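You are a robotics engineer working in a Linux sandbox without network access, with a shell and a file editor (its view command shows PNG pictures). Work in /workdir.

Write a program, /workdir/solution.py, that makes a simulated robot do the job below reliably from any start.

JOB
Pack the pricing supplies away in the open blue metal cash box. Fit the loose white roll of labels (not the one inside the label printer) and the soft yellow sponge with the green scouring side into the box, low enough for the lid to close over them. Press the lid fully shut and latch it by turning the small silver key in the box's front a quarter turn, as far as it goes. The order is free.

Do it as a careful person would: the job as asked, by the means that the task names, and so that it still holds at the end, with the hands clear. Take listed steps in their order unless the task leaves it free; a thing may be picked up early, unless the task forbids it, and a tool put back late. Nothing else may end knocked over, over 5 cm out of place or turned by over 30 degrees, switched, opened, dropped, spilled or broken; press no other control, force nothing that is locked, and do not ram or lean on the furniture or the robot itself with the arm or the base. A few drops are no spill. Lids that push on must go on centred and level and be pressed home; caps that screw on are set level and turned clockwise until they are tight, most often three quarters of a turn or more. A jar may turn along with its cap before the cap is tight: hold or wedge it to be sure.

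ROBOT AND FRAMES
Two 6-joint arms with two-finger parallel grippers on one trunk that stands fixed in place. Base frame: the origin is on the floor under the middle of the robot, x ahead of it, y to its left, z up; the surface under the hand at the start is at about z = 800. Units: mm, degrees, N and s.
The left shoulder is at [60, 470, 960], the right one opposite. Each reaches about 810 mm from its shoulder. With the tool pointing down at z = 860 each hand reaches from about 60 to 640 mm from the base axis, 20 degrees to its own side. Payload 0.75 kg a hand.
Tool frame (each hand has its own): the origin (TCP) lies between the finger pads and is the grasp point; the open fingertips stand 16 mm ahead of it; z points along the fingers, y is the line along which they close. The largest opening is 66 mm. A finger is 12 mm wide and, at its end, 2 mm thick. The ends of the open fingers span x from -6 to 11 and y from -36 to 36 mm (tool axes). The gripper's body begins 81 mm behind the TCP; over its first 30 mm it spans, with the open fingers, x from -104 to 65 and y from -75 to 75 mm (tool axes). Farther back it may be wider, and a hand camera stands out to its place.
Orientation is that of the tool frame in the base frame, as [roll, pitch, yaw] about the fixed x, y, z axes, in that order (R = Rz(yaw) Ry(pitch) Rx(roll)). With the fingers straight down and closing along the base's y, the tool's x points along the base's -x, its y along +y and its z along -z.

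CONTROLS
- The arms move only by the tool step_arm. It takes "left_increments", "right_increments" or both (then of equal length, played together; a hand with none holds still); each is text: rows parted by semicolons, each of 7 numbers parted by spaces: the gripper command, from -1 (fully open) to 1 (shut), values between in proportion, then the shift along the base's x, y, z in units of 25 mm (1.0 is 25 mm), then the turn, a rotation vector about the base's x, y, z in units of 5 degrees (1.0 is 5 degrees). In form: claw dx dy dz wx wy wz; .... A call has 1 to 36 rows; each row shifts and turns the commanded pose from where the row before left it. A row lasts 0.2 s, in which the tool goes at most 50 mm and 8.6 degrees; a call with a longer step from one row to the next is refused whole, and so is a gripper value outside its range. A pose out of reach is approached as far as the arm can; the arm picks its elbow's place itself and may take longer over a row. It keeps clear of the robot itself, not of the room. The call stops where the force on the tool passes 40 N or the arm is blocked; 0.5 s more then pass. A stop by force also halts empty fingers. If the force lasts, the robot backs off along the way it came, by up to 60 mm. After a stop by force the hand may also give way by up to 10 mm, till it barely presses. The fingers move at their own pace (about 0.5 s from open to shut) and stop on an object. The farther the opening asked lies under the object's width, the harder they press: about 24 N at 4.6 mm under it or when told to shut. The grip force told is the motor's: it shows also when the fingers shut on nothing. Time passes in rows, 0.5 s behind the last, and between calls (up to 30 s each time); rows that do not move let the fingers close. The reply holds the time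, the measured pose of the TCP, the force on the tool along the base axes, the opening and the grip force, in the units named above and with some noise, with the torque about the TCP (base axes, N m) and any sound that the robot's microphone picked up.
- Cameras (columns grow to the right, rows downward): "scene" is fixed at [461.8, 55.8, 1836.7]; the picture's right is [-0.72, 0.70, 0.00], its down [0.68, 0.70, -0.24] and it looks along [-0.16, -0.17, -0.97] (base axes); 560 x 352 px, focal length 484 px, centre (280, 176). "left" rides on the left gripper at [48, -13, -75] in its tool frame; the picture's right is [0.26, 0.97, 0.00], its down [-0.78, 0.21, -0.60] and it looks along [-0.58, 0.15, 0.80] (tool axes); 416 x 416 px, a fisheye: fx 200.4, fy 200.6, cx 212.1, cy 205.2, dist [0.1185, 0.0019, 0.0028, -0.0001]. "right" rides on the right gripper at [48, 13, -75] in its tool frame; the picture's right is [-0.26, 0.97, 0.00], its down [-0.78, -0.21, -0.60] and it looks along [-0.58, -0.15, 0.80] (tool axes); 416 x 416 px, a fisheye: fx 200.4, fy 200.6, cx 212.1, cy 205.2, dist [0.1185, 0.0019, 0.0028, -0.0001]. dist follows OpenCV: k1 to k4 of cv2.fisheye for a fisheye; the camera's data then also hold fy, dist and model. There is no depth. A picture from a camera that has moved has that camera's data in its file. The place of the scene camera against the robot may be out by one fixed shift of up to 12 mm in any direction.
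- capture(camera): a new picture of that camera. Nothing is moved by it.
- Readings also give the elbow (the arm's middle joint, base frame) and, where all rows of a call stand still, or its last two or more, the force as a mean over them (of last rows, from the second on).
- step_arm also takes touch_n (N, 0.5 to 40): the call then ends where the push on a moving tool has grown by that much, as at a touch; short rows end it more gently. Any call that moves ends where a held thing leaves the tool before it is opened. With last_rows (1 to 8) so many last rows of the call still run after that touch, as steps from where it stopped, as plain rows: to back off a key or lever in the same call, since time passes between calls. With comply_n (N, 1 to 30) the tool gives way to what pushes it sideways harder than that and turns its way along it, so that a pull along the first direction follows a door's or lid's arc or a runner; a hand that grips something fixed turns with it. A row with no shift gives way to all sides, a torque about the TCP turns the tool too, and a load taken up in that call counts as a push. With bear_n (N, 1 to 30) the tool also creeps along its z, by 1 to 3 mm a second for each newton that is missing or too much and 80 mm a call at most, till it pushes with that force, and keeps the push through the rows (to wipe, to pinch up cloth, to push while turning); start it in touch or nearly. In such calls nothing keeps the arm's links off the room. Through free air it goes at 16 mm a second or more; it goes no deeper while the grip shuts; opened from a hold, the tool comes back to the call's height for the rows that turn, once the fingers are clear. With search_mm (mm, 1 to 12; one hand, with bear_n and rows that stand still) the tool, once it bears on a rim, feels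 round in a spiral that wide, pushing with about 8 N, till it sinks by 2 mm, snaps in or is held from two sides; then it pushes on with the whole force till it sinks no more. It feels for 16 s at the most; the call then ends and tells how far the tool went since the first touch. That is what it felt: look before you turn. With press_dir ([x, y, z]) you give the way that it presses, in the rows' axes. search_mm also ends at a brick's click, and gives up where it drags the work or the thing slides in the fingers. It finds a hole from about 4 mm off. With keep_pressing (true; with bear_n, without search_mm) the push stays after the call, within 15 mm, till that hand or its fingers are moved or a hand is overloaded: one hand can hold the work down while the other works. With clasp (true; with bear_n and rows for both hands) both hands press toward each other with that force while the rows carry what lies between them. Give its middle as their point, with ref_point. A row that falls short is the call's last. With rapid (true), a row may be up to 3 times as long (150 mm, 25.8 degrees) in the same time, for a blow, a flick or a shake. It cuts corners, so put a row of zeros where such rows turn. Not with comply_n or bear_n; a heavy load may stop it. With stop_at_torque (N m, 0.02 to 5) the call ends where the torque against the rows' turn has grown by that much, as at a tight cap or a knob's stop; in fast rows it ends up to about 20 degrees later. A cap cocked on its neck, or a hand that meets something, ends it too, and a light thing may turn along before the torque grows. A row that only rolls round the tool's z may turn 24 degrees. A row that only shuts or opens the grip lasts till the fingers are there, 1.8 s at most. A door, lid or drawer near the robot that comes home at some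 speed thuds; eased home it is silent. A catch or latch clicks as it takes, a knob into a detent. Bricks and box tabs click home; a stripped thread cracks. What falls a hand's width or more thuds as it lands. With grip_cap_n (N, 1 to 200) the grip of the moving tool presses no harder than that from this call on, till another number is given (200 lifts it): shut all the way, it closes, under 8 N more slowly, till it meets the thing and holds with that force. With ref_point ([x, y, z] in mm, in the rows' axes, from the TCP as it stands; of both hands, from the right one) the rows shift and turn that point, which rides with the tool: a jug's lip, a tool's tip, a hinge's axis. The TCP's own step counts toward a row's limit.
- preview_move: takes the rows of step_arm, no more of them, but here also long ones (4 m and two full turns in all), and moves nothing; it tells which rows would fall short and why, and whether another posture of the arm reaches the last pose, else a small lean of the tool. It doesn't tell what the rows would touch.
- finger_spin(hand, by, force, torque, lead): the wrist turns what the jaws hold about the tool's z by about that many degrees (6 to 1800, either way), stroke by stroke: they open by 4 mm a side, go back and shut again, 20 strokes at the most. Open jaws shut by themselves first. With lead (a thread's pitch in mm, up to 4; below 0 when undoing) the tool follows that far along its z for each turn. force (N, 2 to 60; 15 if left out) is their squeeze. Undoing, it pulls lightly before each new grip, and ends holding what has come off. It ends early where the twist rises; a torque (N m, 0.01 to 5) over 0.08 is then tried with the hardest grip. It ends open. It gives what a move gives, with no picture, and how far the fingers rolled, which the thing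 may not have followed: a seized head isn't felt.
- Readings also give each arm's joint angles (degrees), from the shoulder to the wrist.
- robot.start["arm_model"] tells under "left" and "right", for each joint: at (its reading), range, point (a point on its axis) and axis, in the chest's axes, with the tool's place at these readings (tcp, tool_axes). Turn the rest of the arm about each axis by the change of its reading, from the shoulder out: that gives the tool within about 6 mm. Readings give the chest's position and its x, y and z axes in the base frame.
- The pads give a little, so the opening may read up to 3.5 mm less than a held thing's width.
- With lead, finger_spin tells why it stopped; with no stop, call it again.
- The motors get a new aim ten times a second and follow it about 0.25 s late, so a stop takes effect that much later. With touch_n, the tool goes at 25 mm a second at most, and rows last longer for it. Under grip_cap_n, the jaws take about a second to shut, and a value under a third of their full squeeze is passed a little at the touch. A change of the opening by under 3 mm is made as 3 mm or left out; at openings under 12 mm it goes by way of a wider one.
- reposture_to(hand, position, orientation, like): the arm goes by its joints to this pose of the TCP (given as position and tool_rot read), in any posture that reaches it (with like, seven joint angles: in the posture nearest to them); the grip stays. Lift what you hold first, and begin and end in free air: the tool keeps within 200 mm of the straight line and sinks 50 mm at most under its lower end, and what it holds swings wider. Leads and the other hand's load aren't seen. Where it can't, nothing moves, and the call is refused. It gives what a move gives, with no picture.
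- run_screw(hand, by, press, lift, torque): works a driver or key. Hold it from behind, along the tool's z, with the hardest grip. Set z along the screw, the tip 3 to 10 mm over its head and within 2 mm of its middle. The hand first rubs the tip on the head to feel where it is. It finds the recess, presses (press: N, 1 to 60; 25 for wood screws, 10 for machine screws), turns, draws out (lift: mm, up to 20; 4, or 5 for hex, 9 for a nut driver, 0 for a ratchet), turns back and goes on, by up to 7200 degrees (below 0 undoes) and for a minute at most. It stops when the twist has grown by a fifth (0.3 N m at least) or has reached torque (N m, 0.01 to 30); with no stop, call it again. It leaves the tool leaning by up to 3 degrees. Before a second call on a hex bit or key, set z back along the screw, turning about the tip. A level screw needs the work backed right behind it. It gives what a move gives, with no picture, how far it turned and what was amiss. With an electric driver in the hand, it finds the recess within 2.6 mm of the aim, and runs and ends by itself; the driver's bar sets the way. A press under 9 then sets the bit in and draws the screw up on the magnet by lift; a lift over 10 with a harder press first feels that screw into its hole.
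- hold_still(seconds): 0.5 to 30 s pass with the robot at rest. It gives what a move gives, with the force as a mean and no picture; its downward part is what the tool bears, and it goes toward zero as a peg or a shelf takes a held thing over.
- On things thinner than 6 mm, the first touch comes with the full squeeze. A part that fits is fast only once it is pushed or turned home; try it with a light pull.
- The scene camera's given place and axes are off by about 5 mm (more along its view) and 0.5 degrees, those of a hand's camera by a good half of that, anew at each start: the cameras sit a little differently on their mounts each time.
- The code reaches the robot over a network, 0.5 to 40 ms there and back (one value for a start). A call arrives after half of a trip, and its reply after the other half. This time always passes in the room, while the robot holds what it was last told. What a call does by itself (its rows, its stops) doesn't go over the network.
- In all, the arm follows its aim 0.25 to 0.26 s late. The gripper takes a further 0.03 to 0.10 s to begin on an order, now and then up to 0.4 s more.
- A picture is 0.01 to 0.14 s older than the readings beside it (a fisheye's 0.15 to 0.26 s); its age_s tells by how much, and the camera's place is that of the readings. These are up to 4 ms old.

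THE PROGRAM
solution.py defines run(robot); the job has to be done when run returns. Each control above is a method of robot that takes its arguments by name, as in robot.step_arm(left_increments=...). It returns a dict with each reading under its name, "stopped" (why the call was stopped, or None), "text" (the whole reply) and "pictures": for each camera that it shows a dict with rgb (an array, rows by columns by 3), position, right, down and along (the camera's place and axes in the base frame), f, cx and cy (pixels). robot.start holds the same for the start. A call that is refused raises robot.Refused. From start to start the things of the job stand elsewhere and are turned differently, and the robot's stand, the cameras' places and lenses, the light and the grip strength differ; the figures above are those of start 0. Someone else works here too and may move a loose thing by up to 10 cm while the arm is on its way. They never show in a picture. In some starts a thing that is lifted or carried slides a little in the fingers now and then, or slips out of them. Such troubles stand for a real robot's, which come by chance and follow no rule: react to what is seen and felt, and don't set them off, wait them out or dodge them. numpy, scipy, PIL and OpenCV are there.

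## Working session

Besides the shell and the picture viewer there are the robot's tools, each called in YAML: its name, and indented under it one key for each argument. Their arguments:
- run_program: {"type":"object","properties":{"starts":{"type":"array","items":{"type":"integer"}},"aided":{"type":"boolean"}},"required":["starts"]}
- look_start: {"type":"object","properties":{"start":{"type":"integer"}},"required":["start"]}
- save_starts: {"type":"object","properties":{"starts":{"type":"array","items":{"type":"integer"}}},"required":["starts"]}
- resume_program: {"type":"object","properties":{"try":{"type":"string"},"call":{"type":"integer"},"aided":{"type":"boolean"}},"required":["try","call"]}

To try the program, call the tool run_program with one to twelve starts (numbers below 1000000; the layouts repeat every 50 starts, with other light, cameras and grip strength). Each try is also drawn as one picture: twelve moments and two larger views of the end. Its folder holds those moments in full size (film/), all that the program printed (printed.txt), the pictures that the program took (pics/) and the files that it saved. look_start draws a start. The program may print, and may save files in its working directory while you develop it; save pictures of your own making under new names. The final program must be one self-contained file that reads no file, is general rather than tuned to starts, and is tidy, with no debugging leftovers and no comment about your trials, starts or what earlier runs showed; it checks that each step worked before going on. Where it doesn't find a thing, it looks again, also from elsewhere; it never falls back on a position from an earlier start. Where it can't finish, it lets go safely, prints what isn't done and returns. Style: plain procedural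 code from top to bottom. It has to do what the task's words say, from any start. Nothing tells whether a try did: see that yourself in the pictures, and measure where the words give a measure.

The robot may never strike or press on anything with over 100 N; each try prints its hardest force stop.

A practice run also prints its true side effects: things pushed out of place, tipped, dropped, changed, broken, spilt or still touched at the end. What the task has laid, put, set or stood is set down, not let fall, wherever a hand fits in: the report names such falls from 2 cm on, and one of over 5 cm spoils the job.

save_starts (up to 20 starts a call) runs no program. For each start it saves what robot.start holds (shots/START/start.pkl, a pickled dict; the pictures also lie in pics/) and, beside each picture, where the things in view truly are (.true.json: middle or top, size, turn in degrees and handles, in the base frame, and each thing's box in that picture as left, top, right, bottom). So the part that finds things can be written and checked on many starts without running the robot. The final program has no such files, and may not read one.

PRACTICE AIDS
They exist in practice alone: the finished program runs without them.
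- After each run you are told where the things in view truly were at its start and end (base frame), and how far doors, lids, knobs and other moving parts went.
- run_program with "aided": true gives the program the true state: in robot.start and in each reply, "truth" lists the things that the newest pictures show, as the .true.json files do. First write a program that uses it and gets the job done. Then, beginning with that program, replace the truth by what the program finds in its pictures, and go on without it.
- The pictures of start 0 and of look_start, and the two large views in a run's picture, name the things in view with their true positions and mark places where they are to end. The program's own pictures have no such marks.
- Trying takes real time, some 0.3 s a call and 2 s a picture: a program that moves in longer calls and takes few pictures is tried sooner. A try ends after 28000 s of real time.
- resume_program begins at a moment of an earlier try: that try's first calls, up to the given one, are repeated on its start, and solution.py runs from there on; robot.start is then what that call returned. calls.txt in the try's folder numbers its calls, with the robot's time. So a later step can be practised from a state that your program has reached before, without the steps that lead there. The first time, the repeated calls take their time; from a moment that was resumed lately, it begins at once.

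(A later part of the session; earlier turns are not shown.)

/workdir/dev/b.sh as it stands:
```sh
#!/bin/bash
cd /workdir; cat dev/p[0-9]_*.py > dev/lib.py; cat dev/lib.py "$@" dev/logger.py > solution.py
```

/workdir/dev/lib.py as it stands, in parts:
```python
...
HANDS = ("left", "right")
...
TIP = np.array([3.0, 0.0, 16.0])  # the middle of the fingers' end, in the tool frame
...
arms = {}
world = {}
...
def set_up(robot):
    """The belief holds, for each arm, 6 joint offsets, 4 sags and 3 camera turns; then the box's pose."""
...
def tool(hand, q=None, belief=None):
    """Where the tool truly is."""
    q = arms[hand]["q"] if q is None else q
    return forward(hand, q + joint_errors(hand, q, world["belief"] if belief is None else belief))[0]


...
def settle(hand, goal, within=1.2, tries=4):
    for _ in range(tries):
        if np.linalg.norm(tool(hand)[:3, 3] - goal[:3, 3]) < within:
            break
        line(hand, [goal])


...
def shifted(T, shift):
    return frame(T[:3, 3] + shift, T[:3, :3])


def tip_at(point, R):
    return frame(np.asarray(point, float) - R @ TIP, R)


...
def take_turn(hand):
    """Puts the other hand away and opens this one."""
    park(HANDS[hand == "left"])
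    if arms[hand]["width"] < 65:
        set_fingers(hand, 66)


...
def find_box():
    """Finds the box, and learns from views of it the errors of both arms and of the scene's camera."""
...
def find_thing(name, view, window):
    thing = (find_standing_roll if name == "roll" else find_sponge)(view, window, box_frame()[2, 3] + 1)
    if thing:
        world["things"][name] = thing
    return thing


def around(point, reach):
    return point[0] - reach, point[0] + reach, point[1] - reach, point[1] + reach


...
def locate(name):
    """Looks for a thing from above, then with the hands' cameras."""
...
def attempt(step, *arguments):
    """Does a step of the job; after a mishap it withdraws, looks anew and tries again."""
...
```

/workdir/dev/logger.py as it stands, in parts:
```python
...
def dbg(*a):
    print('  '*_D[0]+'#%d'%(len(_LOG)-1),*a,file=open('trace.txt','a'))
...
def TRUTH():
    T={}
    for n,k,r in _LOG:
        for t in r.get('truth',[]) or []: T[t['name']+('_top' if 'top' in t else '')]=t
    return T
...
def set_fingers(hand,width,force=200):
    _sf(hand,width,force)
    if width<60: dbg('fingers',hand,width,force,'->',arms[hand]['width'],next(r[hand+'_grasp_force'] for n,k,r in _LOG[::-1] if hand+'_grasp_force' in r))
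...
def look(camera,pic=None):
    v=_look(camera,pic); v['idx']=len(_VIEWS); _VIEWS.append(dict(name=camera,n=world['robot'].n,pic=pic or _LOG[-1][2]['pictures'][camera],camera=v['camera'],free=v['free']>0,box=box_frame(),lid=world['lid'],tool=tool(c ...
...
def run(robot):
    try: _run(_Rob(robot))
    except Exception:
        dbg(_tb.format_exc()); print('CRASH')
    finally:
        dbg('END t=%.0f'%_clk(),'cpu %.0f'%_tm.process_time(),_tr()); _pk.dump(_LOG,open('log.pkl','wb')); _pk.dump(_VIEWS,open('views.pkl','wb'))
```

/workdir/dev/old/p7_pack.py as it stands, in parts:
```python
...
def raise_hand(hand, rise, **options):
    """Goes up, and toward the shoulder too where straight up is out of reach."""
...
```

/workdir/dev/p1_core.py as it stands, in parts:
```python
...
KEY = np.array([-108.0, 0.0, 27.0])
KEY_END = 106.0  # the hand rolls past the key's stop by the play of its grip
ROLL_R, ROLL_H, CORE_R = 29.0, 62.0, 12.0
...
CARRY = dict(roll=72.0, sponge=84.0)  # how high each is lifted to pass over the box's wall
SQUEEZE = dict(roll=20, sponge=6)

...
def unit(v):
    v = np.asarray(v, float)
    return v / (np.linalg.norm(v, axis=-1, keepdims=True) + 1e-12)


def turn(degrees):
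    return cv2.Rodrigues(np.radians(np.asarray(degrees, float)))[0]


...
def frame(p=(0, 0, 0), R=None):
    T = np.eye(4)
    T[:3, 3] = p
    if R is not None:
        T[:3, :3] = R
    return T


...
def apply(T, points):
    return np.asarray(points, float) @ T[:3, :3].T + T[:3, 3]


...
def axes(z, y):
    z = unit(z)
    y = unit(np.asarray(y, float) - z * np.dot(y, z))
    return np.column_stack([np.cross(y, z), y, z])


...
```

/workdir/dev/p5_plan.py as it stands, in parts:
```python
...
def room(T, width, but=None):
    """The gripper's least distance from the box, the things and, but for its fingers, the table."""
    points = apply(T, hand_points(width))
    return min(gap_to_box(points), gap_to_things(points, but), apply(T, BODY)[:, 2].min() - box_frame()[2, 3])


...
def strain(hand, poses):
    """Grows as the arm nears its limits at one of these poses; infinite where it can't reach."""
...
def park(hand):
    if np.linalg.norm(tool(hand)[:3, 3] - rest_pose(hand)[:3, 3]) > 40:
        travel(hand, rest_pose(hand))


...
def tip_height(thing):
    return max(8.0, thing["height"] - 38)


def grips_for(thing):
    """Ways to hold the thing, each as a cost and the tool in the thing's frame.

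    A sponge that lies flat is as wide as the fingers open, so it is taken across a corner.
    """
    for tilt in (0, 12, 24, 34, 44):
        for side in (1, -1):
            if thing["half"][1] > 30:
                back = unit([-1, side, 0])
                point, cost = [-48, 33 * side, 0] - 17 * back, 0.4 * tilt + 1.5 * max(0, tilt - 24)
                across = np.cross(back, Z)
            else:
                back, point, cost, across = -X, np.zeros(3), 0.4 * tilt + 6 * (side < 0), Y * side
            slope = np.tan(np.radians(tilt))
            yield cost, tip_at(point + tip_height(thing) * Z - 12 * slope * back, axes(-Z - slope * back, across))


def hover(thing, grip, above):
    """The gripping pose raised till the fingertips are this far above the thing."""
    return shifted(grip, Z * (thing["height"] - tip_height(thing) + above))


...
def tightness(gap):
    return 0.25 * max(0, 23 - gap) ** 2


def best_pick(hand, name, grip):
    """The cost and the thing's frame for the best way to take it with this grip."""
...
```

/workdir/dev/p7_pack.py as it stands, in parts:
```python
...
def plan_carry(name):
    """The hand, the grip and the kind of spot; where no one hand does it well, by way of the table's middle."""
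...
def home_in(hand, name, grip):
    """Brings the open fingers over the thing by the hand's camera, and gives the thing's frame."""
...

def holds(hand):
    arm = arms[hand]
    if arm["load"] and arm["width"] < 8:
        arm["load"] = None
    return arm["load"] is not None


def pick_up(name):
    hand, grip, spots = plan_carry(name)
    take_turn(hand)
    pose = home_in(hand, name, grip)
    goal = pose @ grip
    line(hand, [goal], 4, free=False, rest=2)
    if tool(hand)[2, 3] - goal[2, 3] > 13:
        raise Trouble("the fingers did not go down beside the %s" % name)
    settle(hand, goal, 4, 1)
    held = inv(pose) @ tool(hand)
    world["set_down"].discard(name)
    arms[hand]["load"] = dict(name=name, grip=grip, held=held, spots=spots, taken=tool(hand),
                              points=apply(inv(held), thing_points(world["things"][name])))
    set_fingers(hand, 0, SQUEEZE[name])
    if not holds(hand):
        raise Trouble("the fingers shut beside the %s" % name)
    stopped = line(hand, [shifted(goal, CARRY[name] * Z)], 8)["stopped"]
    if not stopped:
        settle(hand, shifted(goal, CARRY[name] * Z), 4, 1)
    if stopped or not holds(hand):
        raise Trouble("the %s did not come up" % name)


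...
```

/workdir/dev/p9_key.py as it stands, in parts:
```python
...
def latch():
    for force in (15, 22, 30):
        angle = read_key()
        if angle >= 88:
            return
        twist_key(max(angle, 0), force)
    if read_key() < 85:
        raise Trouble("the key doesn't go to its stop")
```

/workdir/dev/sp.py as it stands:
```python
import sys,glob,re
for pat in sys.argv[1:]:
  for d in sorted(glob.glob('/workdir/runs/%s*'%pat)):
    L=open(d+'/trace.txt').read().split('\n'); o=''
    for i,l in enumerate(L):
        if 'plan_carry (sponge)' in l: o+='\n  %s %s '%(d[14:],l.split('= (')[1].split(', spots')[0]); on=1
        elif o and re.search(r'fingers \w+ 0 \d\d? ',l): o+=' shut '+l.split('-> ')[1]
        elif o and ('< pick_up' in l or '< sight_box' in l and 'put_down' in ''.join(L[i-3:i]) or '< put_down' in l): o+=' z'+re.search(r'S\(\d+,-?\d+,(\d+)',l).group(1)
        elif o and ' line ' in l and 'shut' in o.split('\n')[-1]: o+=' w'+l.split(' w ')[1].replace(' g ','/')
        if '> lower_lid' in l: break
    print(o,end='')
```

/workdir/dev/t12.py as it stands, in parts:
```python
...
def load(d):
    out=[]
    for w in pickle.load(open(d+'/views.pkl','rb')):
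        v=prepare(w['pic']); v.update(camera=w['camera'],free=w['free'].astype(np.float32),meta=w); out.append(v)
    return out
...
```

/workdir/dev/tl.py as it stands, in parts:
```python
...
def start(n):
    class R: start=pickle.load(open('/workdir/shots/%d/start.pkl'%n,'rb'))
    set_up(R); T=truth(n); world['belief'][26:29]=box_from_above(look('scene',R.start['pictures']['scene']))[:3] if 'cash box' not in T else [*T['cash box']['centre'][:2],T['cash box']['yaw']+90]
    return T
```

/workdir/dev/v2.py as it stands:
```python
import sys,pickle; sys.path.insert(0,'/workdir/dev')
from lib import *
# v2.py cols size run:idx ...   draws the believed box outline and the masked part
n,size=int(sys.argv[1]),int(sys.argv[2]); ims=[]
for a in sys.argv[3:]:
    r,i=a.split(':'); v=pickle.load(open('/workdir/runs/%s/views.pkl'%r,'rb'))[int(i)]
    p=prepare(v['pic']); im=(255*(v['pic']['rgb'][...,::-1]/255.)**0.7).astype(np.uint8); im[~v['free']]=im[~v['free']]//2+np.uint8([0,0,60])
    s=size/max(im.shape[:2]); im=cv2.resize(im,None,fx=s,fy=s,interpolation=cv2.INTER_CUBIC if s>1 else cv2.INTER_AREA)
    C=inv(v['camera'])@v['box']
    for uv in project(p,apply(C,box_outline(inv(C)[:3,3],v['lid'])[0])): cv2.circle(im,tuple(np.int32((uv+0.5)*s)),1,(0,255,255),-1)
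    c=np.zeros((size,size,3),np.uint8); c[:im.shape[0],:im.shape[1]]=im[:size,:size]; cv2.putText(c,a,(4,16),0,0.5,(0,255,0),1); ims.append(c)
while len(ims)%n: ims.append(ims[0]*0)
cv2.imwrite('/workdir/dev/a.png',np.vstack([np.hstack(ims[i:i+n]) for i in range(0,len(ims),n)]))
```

```bash
cd /workdir; for s in 13 14 15; do sed -n '/> twist_key/,$p' runs/031_start$s/trace.txt | grep -E "line|fingers"| head -2 | cut -c1-170; done; python3 dev/sp.py 030 031 | cut -c1-200; echo; cat > dev/jump.py <<'E'
import sys,glob,pickle,numpy as np
for pat in sys.argv[1:]:
  for d in sorted(glob.glob('/workdir/runs/%s*'%pat)):
    try: L=pickle.load(open(d+'/log.pkl','rb'))
    except Exception: continue
    last={}; tips=None; prev=None
    for i,(n,k,r) in enumerate(L):
        if 'left_position' in r: prev=tips; tips=np.array([r['left_position'],r['right_position']])
        for t in r.get('truth',[]) or []:
            if 'centre' not in t or 'now' in t: continue
            c=np.array(t['centre']); nm=t['name']
            if nm in last and np.linalg.norm(c-last[nm][0])>12:
                near=min(np.linalg.norm(tips-c,axis=1).min(),np.linalg.norm(prev-last[nm][0],axis=1).min())
                if near>75 or nm not in('label roll','sponge'): print(d[14:],i,nm,last[nm],c,'near %.0f'%near)
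            last[nm]=(c,i)
E
python3 dev/jump.py 01 02 03 | head -30
```

```text
    #114 fingers left 0 15 -> 2.4 16.4
    #115 line left p [352.6  -1.1 836.3] err [-1.5 -0.3  1.9] rot [-0.4  1.5  1.3] q [ 73.  44.  83. -62.  59.  11.] F [-6.9 13.6  7.2] w 11.9 g 13.3
    #114 fingers left 0 15 -> 2.4 14.3
    #115 line left p [354.3  -6.1 835.7] err [-0.8 -1.1  1.8] rot [-0.4  1.6  0.9] q [ 74.  45.  81. -66.  59.  11.] F [-6.2 12.3  7.1] w 12.6 g 14.0
    #116 fingers left 0 15 -> 2.6 13.8
    #117 line left p [352.7  -1.3 834.8] err [-1.3  0.1  0.9] rot [-0.5  2.2  1.4] q [ 73.  44.  83. -61.  59.  11.] F [-5.5 16.6  2.4] w 13.6 g 13.6

  030_start18 left, [-33.9 18.9 24.0 y135]  shut 27.6 3.8 w22.6/3.6 z903 z895 w22.6/3.9 w22.6/3.6 w22.6/4.1 w22.9/4.5 z816
  030_start18 right, [-34.9 19.9 23.8 y135]  shut 22.6 4.2 w20.3/3.4 z903 z897 w20.3/3.4 w20.3/3.6 w20.3/4.1 z820
  031_start1 left, [-33.9 -18.9 24.0 y-135]  shut 23.9 2.9 w17.4/4.1 z892 z890 w17.4/3.3 w17.4/3.9 w17.6/4.1 z820
  031_start10 left, [-33.9 18.9 24.0 y135]  shut 24.6 4.0 w24.6/3.3 z903 z866 w18.1/3.6 w18.1/3.4 w18.1/4.3 w18.1/3.9 z820
  031_start12 left, [-34.5 -19.5 24.3 y-135]  shut 19.0 4.2 w18.8/4.0 w18.8/3.8 z894 z887 w18.8/3.7 w18.8/3.1 w18.8/3.5 z820
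  031_start13 left, [-34.5 -19.5 24.3 y-135]  shut 31.4 4.2 w31.4/3.9 z900 z888 w31.4/3.7 w31.4/3.6 w31.4/3.7 w31.4/3.7 z820
  031_start14 left, [-34.5 -19.5 24.3 y-135]  shut 19.2 4.2 w19.2/3.8 w19.2/4.1 z898 z882 w19.2/3.3 w19.2/3.4 w19.2/4.3 z820
  031_start15 left, [-34.5 -19.5 24.3 y-135]  shut 27.3 4.0 w18.6/4.1 z897 z886 w18.6/4.0 w18.6/3.6 w18.6/3.9 w18.6/3.9 z820
  031_start3 left, [-34.5 -19.5 24.3 y-135]  shut 28.1 3.6 w18.7/2.9 z894 z889 w16.6/4.7 w16.6/3.9 w16.6/5.0 z820
  031_start6 left, [-34.5 19.5 24.3 y135]  shut 20.3 4.4 w19.1/3.4 z892 z883 w19.1/3.8 w19.1/3.9 w19.1/4.2 w19.1/3.2 z820
  031_start8 left, [-34.5 19.5 24.3 y135]  shut 23.6 4.0 w17.8/3.9 z896 z891 w17.8/4.6 w17.8/4.2 z820
  031_start9 left, [-33.9 18.9 24.0 y135]  shut 28.1 3.9 w28.1/3.3 z902 z889 w25.5/3.5 w25.5/3.8 w25.5/3.8 w25.5/4.6 z820

010_start1 7 price card (array([703., 250., 844.]), 7) [753. 250. 844.] near 440
010_start1 8 price card (array([753., 250., 844.]), 7) [703. 250. 844.] near 399
010_start1 8 price card (array([703., 250., 844.]), 8) [753. 250. 844.] near 440
010_start1 9 price card (array([753., 250., 844.]), 8) [703. 250. 844.] near 406
010_start1 15 price card (array([703., 250., 844.]), 15) [753. 250. 844.] near 370
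010_start1 16 price card (array([753., 250., 844.]), 15) [703. 250. 844.] near 307
010_start1 16 price card (array([703., 250., 844.]), 16) [753. 250. 844.] near 322
010_start1 16 blank price card (array([803., 250., 844.]), 16) [784.  49. 800.] near 420
010_start1 17 price card (array([753., 250., 844.]), 16) [703. 250. 844.] near 307
010_start1 17 price card (array([703., 250., 844.]), 17) [753. 250. 844.] near 322
010_start1 17 blank price card (array([784.,  49., 800.]), 16) [803. 250. 844.] near 406
010_start1 17 blank price card (array([803., 250., 844.]), 17) [784.  49. 800.] near 420
010_start1 18 price card (array([753., 250., 844.]), 17) [703. 250. 844.] near 307
010_start1 18 price card (array([703., 250., 844.]), 18) [753. 250. 844.] near 307
010_start1 18 blank price card (array([784.,  49., 800.]), 17) [803. 250. 844.] near 406
010_start1 18 blank price card (array([803., 250., 844.]), 18) [784.  49. 800.] near 406
010_start1 19 price card (array([753., 250., 844.]), 18) [703. 250. 844.] near 307
010_start1 19 price card (array([703., 250., 844.]), 19) [753. 250. 844.] near 307
010_start1 19 blank price card (array([784.,  49., 800.]), 18) [803. 250. 844.] near 406
010_start1 19 blank price card (array([803., 250., 844.]), 19) [784.  49. 800.] near 406
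010_start1 20 price card (array([753., 250., 844.]), 19) [703. 250. 844.] near 307
010_start1 20 price card (array([703., 250., 844.]), 20) [753. 250. 844.] near 307
010_start1 20 blank price card (array([784.,  49., 800.]), 19) [803. 250. 844.] near 406
010_start1 20 blank price card (array([803., 250., 844.]), 20) [784.  49. 800.] near 406
010_start1 21 price card (array([753., 250., 844.]), 20) [703. 250. 844.] near 307
010_start1 21 price card (array([703., 250., 844.]), 21) [753. 250. 844.] near 307
010_start1 21 blank price card (array([784.,  49., 800.]), 20) [803. 250. 844.] near 407
010_start1 21 blank price card (array([803., 250., 844.]), 21) [784.  49. 800.] near 406
010_start1 22 price card (array([753., 250., 844.]), 21) [703. 250. 844.] near 305
010_start1 22 price card (array([703., 250., 844.]), 22) [753. 250. 844.] near 307Traceback (most recent call last):
  File "/workdir/dev/jump.py", line 14, in <module>
    if near>75 or nm not in('label roll','sponge'): print(d[14:],i,nm,last[nm],c,'near %.0f'%near)
                                                    ~~~~~^^^^^^^^^^^^^^^^^^^^^^^^^^^^^^^^^^^^^^^^^
BrokenPipeError: [Errno 32] Broken pipe
```

```bash
cd /workdir; sed -i "s/if 'centre' not in t or 'now' in t: continue/if 'centre' not in t or 'now' in t or 'price card' in t['name']: continue/" dev/jump.py; python3 dev/jump.py 01 02 03 > /tmp/j.txt; grep -v "cash box" /tmp/j.txt | head -20; grep -c "cash box" /tmp/j.txt; grep "cash box" /tmp/j.txt | cut -d' ' -f1 | uniq -c | tr '\n' ' '; python3 - <<'E'
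import pickle,sys
sys.path.insert(0,'/workdir/dev')
a=[]
for s in (10,13,1,14):
    V=pickle.load(open('/workdir/runs/031_start%d/views.pkl'%s,'rb'))
    i=[k for k,v in enumerate(V) if v['name']=='left' and v['truth'].get('sponge',{}).get('centre',[0,0,0])[2]>860]
    a+=['031_start%d:%d'%(s,k) for k in (i[0]-1,i[0],i[-1])]
import subprocess; subprocess.run(['python3','/workdir/dev/v2.py','6','250']+a)
E
```

```text
020_start7 80 sponge (array([506., 380., 818.]), 79) [523. 369. 816.] near 82
020_start7 80 ink pad (array([ 670., -140.,  808.]), 75) [ 691. -174.  808.] near 340
024_start0 30 label roll (array([ 416., -276.,  831.]), 30) [ 704. -485.  844.] near 110
024_start0 31 label roll (array([ 704., -485.,  844.]), 30) [ 416. -276.  831.] near 82
024_start0 31 label roll (array([ 416., -276.,  831.]), 31) [ 704. -485.  844.] near 121
024_start0 32 label roll (array([ 704., -485.,  844.]), 31) [ 416. -276.  831.] near 82
024_start2 182 label roll (array([ 492., -150.,  835.]), 181) [ 496. -162.  835.] near 127
024_start2 182 sponge (array([507., -53., 820.]), 181) [506. -65. 820.] near 131
025_start0 30 label roll (array([ 416., -276.,  831.]), 30) [ 704. -485.  844.] near 110
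025_start0 31 label roll (array([ 704., -485.,  844.]), 30) [ 416. -276.  831.] near 82
025_start0 31 label roll (array([ 416., -276.,  831.]), 31) [ 704. -485.  844.] near 121
025_start0 32 label roll (array([ 704., -485.,  844.]), 31) [ 416. -276.  831.] near 82
025_start11 167 sponge (array([497.,  40., 820.]), 166) [510.  58. 820.] near 125
025_start11 827 label roll (array([492., -71., 835.]), 808) [499. -84. 835.] near 143
025_start22 24 label roll (array([ 424., -252.,  831.]), 24) [ 704. -335.  844.] near 336
025_start22 25 label roll (array([ 704., -335.,  844.]), 24) [ 424. -252.  831.] near 338
025_start22 28 label roll (array([ 424., -252.,  831.]), 28) [ 704. -335.  844.] near 300
025_start22 29 label roll (array([ 704., -335.,  844.]), 28) [ 424. -252.  831.] near 119
025_start22 29 label roll (array([ 424., -252.,  831.]), 29) [ 704. -335.  844.] near 109
025_start22 30 label roll (array([ 704., -335.,  844.]), 29) [ 424. -252.  831.] near 119
8
      1 020_start11       3 020_start7       3 026_start18       1 026_start4 
```

View /workdir/dev/a.png

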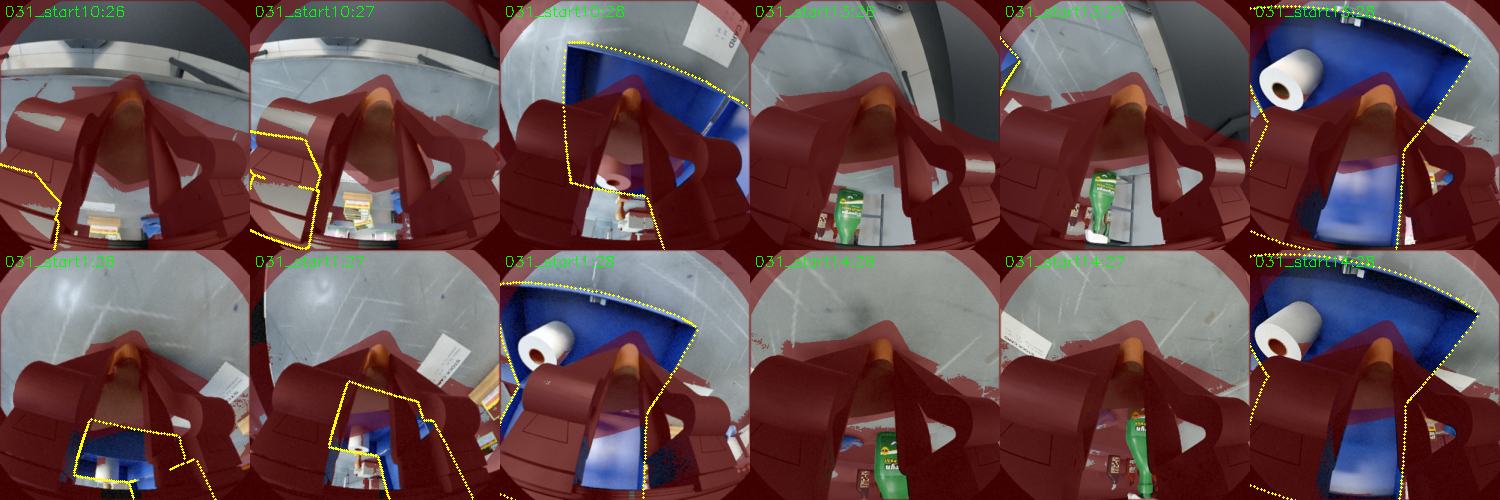

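```bash
cd /workdir/dev; mkdir -p old/v31; cp p[0-9]_*.py old/v31/; python3 t18.py 0 2 4 7 16 18 23 26 28 2>&1 | sed 's/| lid.*//' | cut -c1-150; python3 - <<'E'
s=open('p5_plan.py').read()
i,j=s.index('def grips_for'),s.index('def hover')
s=s[:i]+'''def grips_for(thing):
    """Ways to hold the thing across its width, each as a cost and the tool in the thing's frame."""
    for tilt in (0, 12, 24, 34, 44):
        for side in (1, -1):
            slope = np.tan(np.radians(tilt))
            yield 0.4 * tilt + 6 * (side < 0), tip_at([12 * slope, 0, tip_height(thing)], axes([slope, 0, -1], Y * side))


'''+s[j:]
open('p5_plan.py','w').write(s)
s=open('p7_pack.py').read()
s=s.replace('''def holds(hand):''','''def straddle(hand, thing, pose, grip):
    """Gets the fingers round a thing nearly as wide as they open; gives its frame after that.

    One finger goes down first and shoves the thing a little, which makes room for the other.
    """
    tip, R = apply(pose @ grip, TIP), (pose @ grip)[:3, :3]

    def leaning(way, lean, aside, depth):
        point = tip + way * aside + Z * (thing["height"] - tip_height(thing) - depth)
        return tip_at(point, turn(np.cross(way, Z) * lean) @ R)

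    way = min((R[:, 1], -R[:, 1]), key=lambda way: strain(hand, [leaning(way, 12, -6, -14)])
              + tightness(room(leaning(way, 12, -6, 1), 66, "sponge")))
    for depth in (-14, 1):
        line(hand, [leaning(way, 12, -6, depth)], 5)
        settle(hand, leaning(way, 12, -6, depth), 1.5, 2)
    line(hand, [leaning(way, 12, 3.5, 1), leaning(way, 0, 6, 9)], 3, free=False)
    return shifted(pose, 5 * way)


def holds(hand):''')
s=s.replace('''    goal = pose @ grip
    line(hand, [goal], 4''','''    if world["things"][name]["half"][1] > 30:
        pose = straddle(hand, world["things"][name], pose, grip)
    goal = pose @ grip
    line(hand, [goal], 4''')
open('p7_pack.py','w').write(s)
s=open('p1_core.py').read()
s=s.replace("sponge=6)","sponge=8)").replace("KEY_END = 106.0","KEY_END = 116.0")
open('p1_core.py','w').write(s)
s=open('p9_key.py').read()
s=s.replace("(15, 22, 30)","(17, 24, 30)").replace("angle >= 88","angle >= 89")
open('p9_key.py','w').write(s)
E
sed -i 's/fingers \\w+ 0 6 /fingers \\w+ 0 8 /' s.py
cat > e14.py <<'E'
_line0=line
def line(hand,goals,step=15.0,**o):
    r=_line0(hand,goals,step,**o)
    s=TRUTH().get('sponge')
    if s and np.linalg.norm(tool(hand)[:3,3]-s['centre'])<70: dbg('sp',s['centre'],np.array(s['corners']).ravel().astype(int).tolist(), (tool(hand)[:3,3]-goals[-1][:3,3]))
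    return r
def run(robot):
    set_up(robot)
    for hand in HANDS: look(hand, robot.start["pictures"][hand])
    find_box(); attempt(pack,'sponge')
    for h in HANDS: park(h)
E
./b.sh dev/e14.py; echo; python3 t18.py 0 2 4 7 16 18 23 26 28 2>&1 | sed 's/| lid.*//' | cut -c1-150
```

```text
0 [471. -50.   0.] v[8, 8] | r r t0 2+1 r27  1s | s l t12 1+55 r14  1s 
2 [490. -91.   4.] v[8, 8] | r r t0 2+1 r27  1s | s l t0 0+3 r40 RELAY 1s | s r t12 3+17 r19  1s 
4 [ 470. -100.    0.] v[8, 8] | r r t0 2+1 r27  1s | s l t0 0+6 r80 RELAY 1s | s r t0 4+11 r21  1s 
7 [521.  50.   0.] v[8, 8] | r l t44 6+1 r23  1s | s l t12 0+12 r18  1s 
16 [519. 104.   0.] v[8, 8] | r r t0 1+4 r90 RELAY 2s | r l t24 3+1 r27  1s | s l t0 0+16 r16  1s 
18 [521. -50.   0.] v[8, 8] | r r t12 1+1 r25  1s | s l t24 11+97 r6  2s 
23 [521. -50.   0.] v[8, 8] | r r t12 2+1 r25  1s | s l t24 2+97 r6  2s 
26 [523.  71.  -2.] v[8, 8] | r r t34 2+26 r20  1s | s l t0 0+17 r19  1s 
28 [521.  50.   0.] v[8, 8] | r r t34 5+10 r20  1s | s l t12 1+15 r19  1s 

0 [471. -50.   0.] v[8, 8] | r r t0 2+1 r27  1s | s l t24 1+6 r21  1s 
2 [490. -91.   4.] v[8, 8] | r r t0 2+1 r27  1s | s l t34 2+20 r18  1s 
4 [ 470. -100.    0.] v[8, 8] | r r t0 2+1 r27  1s | s l t0 1+6 r48 RELAY 1s | s r t12 2+6 r19  1s 
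7 [521.  50.   0.] v[8, 8] | r l t44 6+1 r23  1s | s l t12 2+7 r23  1s 
16 [519. 104.   0.] v[8, 8] | r r t0 1+4 r90 RELAY 2s | r l t24 3+1 r27  1s | s l t0 2+4 r21  1s 
18 [521. -50.   0.] v[8, 8] | r r t12 1+1 r25  1s | s l t34 3+25 r18  1s 
23 [521. -50.   0.] v[8, 8] | r r t12 2+1 r25  1s | s l t34 2+25 r18  1s 
26 [523.  71.  -2.] v[8, 8] | r r t34 2+26 r20  1s | s l t12 1+3 r23  1s 
28 [521.  50.   0.] v[8, 8] | r r t34 5+10 r20  1s | s l t12 1+8 r23  1s 
```

run_program:
  starts: [10]
  aided: true

```text
start 10: the program ran to its end; ended at 208 s after 135 calls; force stops 0; side effects: none; picture: runs/032_start10/film.png
truly, at the start (base frame, mm): label roll middle [410.0, -290.0, 831.0], turned -36.0 degrees; cash box top [478.0, 0.0, 803.0], turned -90.0 degrees; sponge middle [266.0, 290.0, 816.0]; cash box lid middle [601.0, 0.0, 933.0], turned to 105.0 degrees (shut 0.0, open 105.0); cash box key middle [381.0, 4.0, 826.0], turned to -0.0 degrees (shut 0.0, open 90.0); cash box middle [471.0, 0.0, 828.0], turned -90.0 degrees; rubber stamp middle [530.0, -280.0, 839.0], turned -90.0 degrees; stock card middle [540.0, 220.0, 800.0], turned -90.0 degrees
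truly, at the end (base frame, mm): label roll middle [410.0, -290.0, 831.0], turned -36.0 degrees; cash box top [478.0, 0.0, 803.0], turned -90.0 degrees; sponge middle [466.0, 48.0, 820.0]; cash box lid middle [601.0, 0.0, 933.0], turned to 105.0 degrees (shut 0.0, open 105.0); cash box key middle [381.0, 4.0, 826.0], turned to -0.0 degrees (shut 0.0, open 90.0); spray bottle middle [525.0, 580.0, 935.0], turned -70.0 degrees; rubber stamp middle [530.0, -280.0, 839.0], turned -90.0 degrees; measuring jug middle [530.0, -660.0, 872.0], turned 10.0 degrees; print key middle [612.0, -516.0, 852.0], slid to -0.0 (shut 0.0, open 3.0); stock card middle [540.0, 220.0, 800.0], turned -90.0 degrees
truly, parts that move: cash box lid turns from 0 (shut) to 105 (open) degrees: 105 at the start, 105 to 105 on the way, 105 at the end; cash box key turns from 0 (shut) to 90 (open) degrees: -0 at the start, -0 to -0 on the way, -0 at the end; spray bottle trigger turns from 0 (shut) to 20 (open) degrees: -0 at the start, -0 to -0 on the way, -0 at the end; print key slides from 0 (shut) to 3 (open) mm: -0 at the start, -0 to -0 on the way, -0 at the end; clear key slides from 0 (shut) to 3 (open) mm: -0 at the start, -0 to -0 on the way, -0 at the end; label station lid turns from 0 (shut) to 105 (open) degrees: -0 at the start, -0 to -0 on the way, -0 at the end
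Trying again, since the sponge is nowhere to be seen.
Trying again, since the sponge is nowhere to be seen.
```

```bash
cd /workdir; python3 dev/s.py 032; sed -n '/> pick_up/,$p' runs/032_start10/trace.txt | sed 's/R([^)]*) //; s/ B(.*//' | cut -c1-170 | head -40
```

```text
032_start10 s:l w48.3/5.0 #61nosponge/left #63nosponge/scene #65nosponge/left #67nosponge/left #69nosponge/left #71nosponge/left #74nosponge/right #76nosponge/right #78nosponge/right #80nosponge/right #80!the sponge is nowhere to be seen #83nosponge/scene #85nosponge/left #87nosponge/left #89nosponge/left #91nosponge/left #94nosponge/right #96nosponge/right #98nosponge/right #100nosponge/right #100!the sponge is nowhere to be seen #103nosponge/scene #104thud s:l w48.3/4.9  t=208 cpu 18 R(410,-290,831) S(466,48,820) B(470,0,828) L105.0 K-0.0
  #27 > pick_up (sponge) t=49
    #27 < plan_carry (sponge) = (left, [2.2 0.0 24.3 y180], spots_in_box) | S(266,290,816)
    #27 > home_in (left, sponge, [2.2 0.0 24.3 y180]) t=49
      #30 < find_thing (sponge, left:15) = [269.7 289.1 802.9 y36] h31 | S(266,290,816)
      #31 sp [266.0, 290.0, 816.0] [320, 292, 803, 285, 341, 803, 212, 288, 817, 248, 239, 803] [-0.7  0.7 -3.2]
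      #32 sp [266.0, 290.0, 816.0] [320, 292, 803, 285, 341, 803, 212, 288, 817, 248, 239, 803] [0.8 0.  1.6]
      #33 < find_thing (sponge, left:16) = [269.6 289.4 802.9 y36] h31 | S(266,290,816)
      #34 sp [266.0, 290.0, 816.0] [320, 292, 803, 285, 341, 803, 212, 288, 817, 248, 239, 803] [-1.3  1.2 -0.6]
      #35 sp [266.0, 290.0, 816.0] [320, 292, 803, 285, 341, 803, 212, 288, 817, 248, 239, 803] [-0.1 -1.9 -1.1]
      #36 < find_thing (sponge, left:17) = [269.7 289.6 802.9 y36] h31 | S(266,290,816)
      #37 sp [266.0, 290.0, 816.0] [320, 292, 803, 285, 341, 803, 212, 288, 817, 248, 239, 803] [ 0.8 -0.4  1.4]
      #38 sp [266.0, 290.0, 816.0] [320, 292, 803, 285, 341, 803, 212, 288, 817, 248, 239, 803] [ 0.8  0.9 -0.1]
      #39 sp [266.0, 290.0, 816.0] [320, 292, 803, 285, 341, 803, 212, 288, 817, 248, 239, 803] [-0.1 -0.5 -0.9]
      #40 sp [266.0, 290.0, 816.0] [320, 292, 803, 285, 341, 803, 212, 288, 817, 248, 239, 803] [-0.1 -0.5  1.9]
    #40 < home_in  = [269.7 289.6 802.9 y36] | S(266,290,816)
    #41 sp [266.0, 290.0, 816.0] [320, 292, 803, 285, 341, 803, 212, 288, 817, 248, 239, 803] [-0.   1.3 -5.1]
    #42 sp [266.0, 290.0, 816.0] [320, 292, 803, 285, 341, 803, 212, 288, 817, 248, 239, 803] [ 0.  -0.9  2.4]
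    #43 sp [266.0, 290.0, 816.0] [320, 292, 803, 285, 341, 803, 212, 288, 817, 248, 239, 803] [-0.9  0.1 -1.4]
    #44 sp [266.0, 290.0, 816.0] [320, 292, 803, 285, 341, 803, 212, 288, 817, 248, 239, 803] [ 1.1 -0.2  1.2]
    #45 sp [266.0, 290.0, 816.0] [320, 292, 803, 285, 341, 803, 212, 288, 817, 248, 239, 803] [-1.3  0.5 -2.1]
    #46 sp [266.0, 290.0, 816.0] [320, 292, 803, 285, 341, 803, 212, 288, 817, 248, 239, 803] [-0.5 -0.   0.2]
    #47 sp [265.0, 292.0, 816.0] [319, 295, 803, 283, 343, 829, 211, 289, 817, 247, 241, 829] [ 2.7 -0.7  5.7]
    #47 line left p [270.7 295.1 846.9] err [ 2.7 -0.7  5.7] rot [-0.5 -0.8 -0.1] q [ 47.  -0. 137. -14.  44. 100.] F [  8.6 -10.   -4.9] w 65.9 g 0.0
    #48 sp [263.0, 294.0, 816.0] [317, 298, 803, 280, 345, 803, 210, 290, 803, 246, 243, 829] [1.2 1.4 1.5]
    #48 line left p [269.8 296.3 828.7] err [1.2 1.4 1.5] rot [-0.1 -0.5 -0.4] q [ 47.   3. 138. -15.  40. 101.] F [ 2.8 -1.4  6.6] w 65.9 g 0.0
    #49 fingers left 0 8 -> 48.3 5.0
    #50 sp [264.0, 292.0, 901.0] [318, 294, 889, 280, 343, 889, 211, 290, 888, 249, 241, 889] [ 1.6 -0.5  4.1]
    #50 line left p [270.1 294.5 915.3] err [ 1.6 -0.5  4.1] rot [-0.4 -1.  -0.1] q [ 47. -10. 132. -11.  59.  95.] F [  1.    0.8 -10.4] w 46.6 g 4.5
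    #51 sp [262.0, 293.0, 897.0] [316, 296, 909, 278, 344, 884, 208, 291, 885, 247, 242, 884] [ 0.2  0.  -0.5]
    #51 line left p [268.7 295.  910.7] err [ 0.2  0.  -0.5] rot [-0.1  0.3 -0.1] q [ 46.  -9. 131. -10.  59.  93.] F [-3.4  2.5  3.4] w 46.6 g 4.8
  #51 < pick_up  = None | S(262,293,897)
  #51 > put_down (left) t=80
    #54 < sight_box (left:18) = [474.4 -2.0 802.0 y-0] | S(467,52,880)
    #55 sp [470.0, 48.0, 891.0] [501, 4, 878, 500, 92, 878, 438, 91, 878, 439, 4, 878] [ 1.   0.9 -3.4]
    #55 line left p [471.8  43.  905.3] err [ 1.   0.9 -3.4] rot [0.5 0.3 0. ] q [ 41.  49.  43.  13.  82. -46.] F [ 3.7 -2.8 -5.8] w 46.6 g 5.6
    #56 sp [470.0, 45.0, 895.0] [501, 2, 882, 500, 89, 882, 438, 88, 882, 439, 1, 883] [ 0.9 -1.2  0.6]
    #56 line left p [471.7  40.9 909.4] err [ 0.9 -1.2  0.6] rot [-0.4  0.1  0.1] q [ 41.  49.  43.  14.  81. -46.] F [ 25.3 -21.5   1.5] w 46.6 g 5.0
    #57 sp [468.0, 46.0, 844.0] [499, 2, 831, 500, 89, 831, 438, 89, 830, 437, 2, 831] [-0.  -0.6  5.6]
    #57 line left p [470.8  41.4 858.4] err [-0.  -0.6  5.6] rot [-0.2 -0.3 -0.7] q [ 41.  50.  50.  14.  73. -48.] F [ 4.9 -3.6  5.9] w 46.6 g 5.3
    #58 sp [468.0, 46.0, 820.0] [498, 2, 807, 498, 91, 807, 437, 90, 807, 438, 2, 807] [-1.2 -0.4  1.7]
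```

```bash
cd /workdir; sed -n '/> pick_up/,$p' runs/032_start10/trace.txt | sed 's/R([^)]*) //; s/ B(.*//' | cut -c1-170 | sed -n '41,48p'; grep -A12 "#103" runs/032_start10/trace.txt | cut -c1-200 | tail -12; python3 dev/v2.py 3 500 032_start10:19 032_start10:20 032_start10:21
```

```text
    #58 line left p [469.7  41.7 829.4] err [-1.2 -0.4  1.7] rot [-0.5 -0.5  0. ] q [ 41.  51.  54.  14.  68. -49.] F [ 4.4 -2.7  7.3] w 46.8 g 5.9
    #60 sp [469.0, 47.0, 880.0] [505, 86, 866, 442, 95, 882, 433, 7, 894, 496, -2, 878] [-0.5  0.7 -6.7]
    #61 < find_thing (sponge, left:19) = None | S(469,47,880)
  #61 < put_down  = None | S(469,47,880)
  #61 > locate (sponge) t=100
    #63 < box_from_above (scene:20) = [473.1  -1.1  -0.1 802. ] | S(230,406,1042)
    #63 < find_thing (roll, scene:20) = [412.2 -292.2 803.0 y0] h62 | S(230,406,1042)
    #63 < find_thing (sponge, scene:20) = None | S(230,406,1042)
    #104 CALL left  None ['heard: thud']
    #105 < find_thing (sponge, left:41) = [276.3 175.0 803.0 y106] h31 | R(410,-290,831) S(273,175,816) B(470,0,828) L105.0 K-0.0
  #105 < locate  = None | R(410,-290,831) S(273,175,816) B(470,0,828) L105.0 K-0.0
  #105 > pick_up (sponge) t=162
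    #105 < plan_carry (sponge) = (left, [2.2 0.0 24.3 y180], spots_in_box) | R(410,-290,831) S(273,175,816) B(470,0,828) L105.0 K-0.0
    #105 > home_in (left, sponge, [2.2 0.0 24.3 y180]) t=162
      #107 < find_thing (sponge, left:42) = [277.2 175.0 803.0 y106] h31 | R(410,-290,831) S(273,175,816) B(470,0,828) L105.0 K-0.0
      #108 sp [273.0, 175.0, 816.0] [314, 141, 829, 289, 227, 803, 232, 210, 803, 257, 124, 817] [0.  1.7 0.5]
      #109 sp [273.0, 175.0, 816.0] [314, 141, 829, 289, 227, 803, 232, 210, 803, 257, 124, 817] [-0.2  1.3 -1.3]
      #110 < find_thing (sponge, left:43) = [277.1 176.2 803.0 y106] h31 | R(410,-290,831) S(273,175,816) B(470,0,828) L105.0 K-0.0
      #111 sp [273.0, 175.0, 816.0] [314, 141, 829, 289, 227, 803, 232, 210, 803, 257, 124, 817] [-1.1 -1.4  0.9]
      #112 sp [273.0, 175.0, 816.0] [314, 141, 829, 289, 227, 803, 232, 210, 803, 257, 124, 817] [-0.8  0.2 -0.9]
```

View /workdir/dev/a.png

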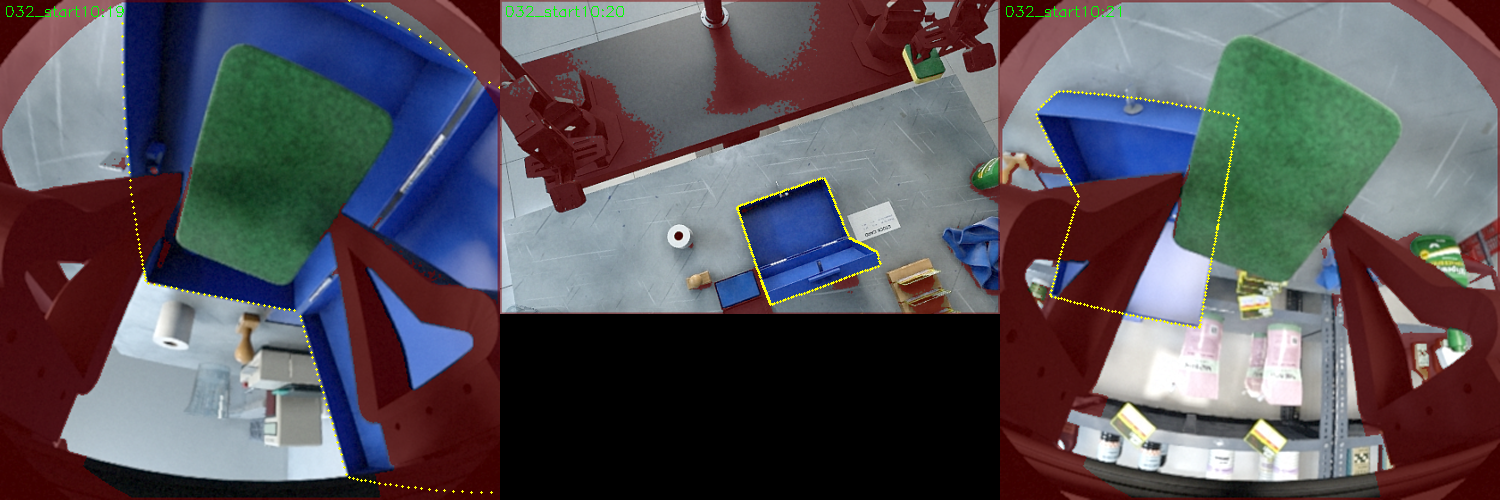

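```bash
cd /workdir/dev; ls e*.py old; grep -l -i "corner\|bite" e*.py; for f in $(grep -l -i "corner\|bite" e*.py); do echo "-- $f"; grep -n -i "for .* in" $f | cut -c1-200 | head -6; done; grep -l "bite" ../runs/0[012]*/printed.txt ../runs/0[012]*/trace.txt 2>/dev/null
```

```text
e1.py
e10.py
e12.py
e13.py
e14.py
e2.py
e3.py
e4.py
e5.py
e6.py
e7.py
e8.py
e9.py
e9c.py
e_common.py

old:
p1_core.py
p2_arm.py
p3_see.py
p4_things.py
p5_plan.py
p6_find.py
p7_pack.py
p8_lid.py
p9_key.py
p9_key_press.py
v31
e14.py
e7.py
e8.py
-- e14.py
9:    for hand in HANDS: look(hand, robot.start["pictures"][hand])
11:    for h in HANDS: park(h)
-- e7.py
8:    for h in HANDS: look(h,robot.start['pictures'][h])
15:        for above in (40,15):
18:    for k,(w,deep) in enumerate(((60,8),(60,14),(57,8),(57,8),(57,14),(54,8),(54,8),(54,14),(51,8),(51,8))):
-- e8.py
8:    for h in HANDS: look(h,robot.start['pictures'][h])
15:        for above in (40,15):
21:    for k,(w,deep) in enumerate(((66,8),(60,8),(50,8))):
30:        for up in (10,18,26,45):
```

```bash
cd /workdir/dev; sed -n 16,40p e7.py | cut -c1-220; sed -n 19,40p e8.py | cut -c1-220; ls ../runs | grep -E "^01[0-9]" | tr '\n' ' '; python3 - <<'E'
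import json,glob
f=glob.glob('/workdir/shots/10/**/*scene*.true.json',recursive=True)[0]
T=json.load(open(f)); T=T if isinstance(T,list) else T.get('things',T)
print([t for t in T if t['name']=='sponge'])
E
```

```text
            line(h,[hover(thing,pose@grip,above)],8); seen=find_thing(name,look(h),around(pose[:3,3],90)); pose=match_turn(seen,pose)
        sp_state('est %s dz %.1f sh %.2f'%(pose[:2,3],seen['dz'],seen['share']))
    for k,(w,deep) in enumerate(((60,8),(60,14),(57,8),(57,8),(57,14),(54,8),(54,8),(54,14),(51,8),(51,8))):
        s=1 if k%2 else -1; roll=12
        again(); G=pose@grip
        a=apply(pose,[0,33*s,24]); R=turn(pose[:3,0]*-roll*s)
        G0=shifted(G,Z*16); G1=frame(a+R@(G0[:3,3]-a),R@G0[:3,:3]); y=pose[:3,1]*s; G=shifted(G,Z*(deep-8))
        line(h,[shifted(G1,6*y+18*Z)],5); line(h,[shifted(G1,6*y)],3,free=False)
        line(h,[shifted(G1,-4*y),shifted(G0,-10*y-Z*2),shifted(G,-12*y)],2,free=False); look(h); sp_state('down')
        r=set_fingers(h,w); dbg('W',w,deep,arms[h]['width'],r['left_grasp_force']); line(h,[shifted(G,-12*y+40*Z),shifted(G,30*Z)],8); look(h); sp_state('lifted')
        line(h,[shifted(G,-2*Z)],5,free=False); set_fingers(h,66); line(h,[shifted(G,70*Z)],5); look(h); t=sp_state('left')
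        if t['centre'][2]>820: break
    ax=pose[:3,0]*np.sign(pose[1,0]); d=unit(ax*0.7-Z*0.7)
    d=unit(ax*0.69-Z*0.72); W=frame(pose[:3,3]-ax*95+Z*26,axes(d,np.cross(Z,d))); travel('right',shifted(W,Z*40-ax*30)); line('right',[W],6); st('right','watch',W)
    for k,(w,deep) in enumerate(((66,8),(60,8),(50,8))):
        s=-1; roll=12
        again(); G=pose@grip
        a=apply(pose,[0,33*s,24]); R=turn(pose[:3,0]*-roll*s)
        G0=shifted(G,Z*16); G1=frame(a+R@(G0[:3,3]-a),R@G0[:3,:3]); y=pose[:3,1]*s; G=shifted(G,Z*(deep-8))
        line(h,[shifted(G1,6*y+18*Z)],5); line(h,[shifted(G1,6*y)],3,free=False)
        line(h,[shifted(G1,-4*y)],2,free=False); look('right'); line(h,[shifted(G0,-10*y-Z*2)],2,free=False); look('right'); line(h,[shifted(G,-12*y)],2,free=False); look('right'); sp_state('down')
        r=set_fingers(h,w); dbg('W',w,deep,arms[h]['width'],r['left_grasp_force']); line(h,[shifted(G,(0 if w<66 else -12)*y)],5,free=False); look('right')
        set_fingers(h,66); G=tool(h)
        for up in (10,18,26,45):
            line(h,[shifted(G,up*Z)],3); look('right'); t=sp_state('up %d %s'%(up,tool(h)[:3,3]))
        if t['centre'][2]>820: break
010_start1 011_start3 012_start9 013_start9 014_start9 015_start9 016_start9 017_start9 018_start9 019_start11 [{'name': 'sponge', 'centre': [266.0, 290.0, 816.0], 'corners': [[320.0, 292.0, 803.0], [285.0, 341.0, 803.0], [212.0, 288.0, 817.0], [248.0, 239.0, 803.0]], 'top_z': 832.0, 'box': [380, 125, 424, 159]}]
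```

```bash
cd /workdir/dev; cp old/v31/p5_plan.py old/v31/p7_pack.py .; sed -i 's/sponge=8)/sponge=6)/' p1_core.py; sed -i 's/fingers \\w+ 0 8 /fingers \\w+ 0 6 /' s.py; cat > e15.py <<'E'
def run(robot):
    set_up(robot)
    for hand in HANDS: look(hand, robot.start["pictures"][hand])
    find_box(); locate('sponge'); name='sponge'
    hand,g0,_=plan_carry(name); side=np.sign(g0[1,3]); take_turn(hand); home=best_pick(hand,name,g0)[1]
    for bite,force in CONF:
        back=unit([-1,side,0]); grip=tip_at([-48,33*side,8]-bite*back,axes(-Z,np.cross(back,Z)))
        try: pose=home_in(hand,name,grip)
        except Trouble:
            locate(name); take_turn(hand); pose=home_in(hand,name,grip)
        goal=pose@grip
        line(hand,[goal],4,free=False,rest=2); settle(hand,goal,4,1)
        s0=TRUTH()['sponge']['centre']; e=tool(hand)[:3,3]-goal[:3,3]
        set_fingers(hand,0,force); o='bite %d F %d e%s w%.1f'%(bite,force,e,arms[hand]['width']); z0=tool(hand)[2,3]
        for k,d in enumerate(([0,0,100],[0,-60,100],[30,0,100],[0,-60,100],[0,0,100])):
            r=line(hand,[shifted(goal,d)],8 if k==0 else 15,rest=3); t=TRUTH()['sponge']
            if k%2==0: o+=' | droop %.0f low %.0f w%.1f g%.1f'%(816+tool(hand)[2,3]-z0-t['centre'][2],803+tool(hand)[2,3]-z0-np.array(t['corners'])[:,2].min(),arms[hand]['width'],r[hand+'_grasp_force'])
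            if r['stopped']: o+=' STOP'; break
        dbg('RES',o)
        line(hand,[shifted(goal,20*Z)],8); line(hand,[shifted(goal,-2*Z)],4,free=False,rest=2); set_fingers(hand,66); raise_hand(hand,90)
        if not find_thing(name,look(hand),around(pose[:3,3],110)): locate(name); take_turn(hand)
CONF=[(17,6),(22,6),(27,6),(17,4),(22,4),(27,4),(17,9),(22,9),(27,9),(22,14),(27,14),(27,24)]
E
./b.sh dev/e15.py
```

```text
(no output)
```

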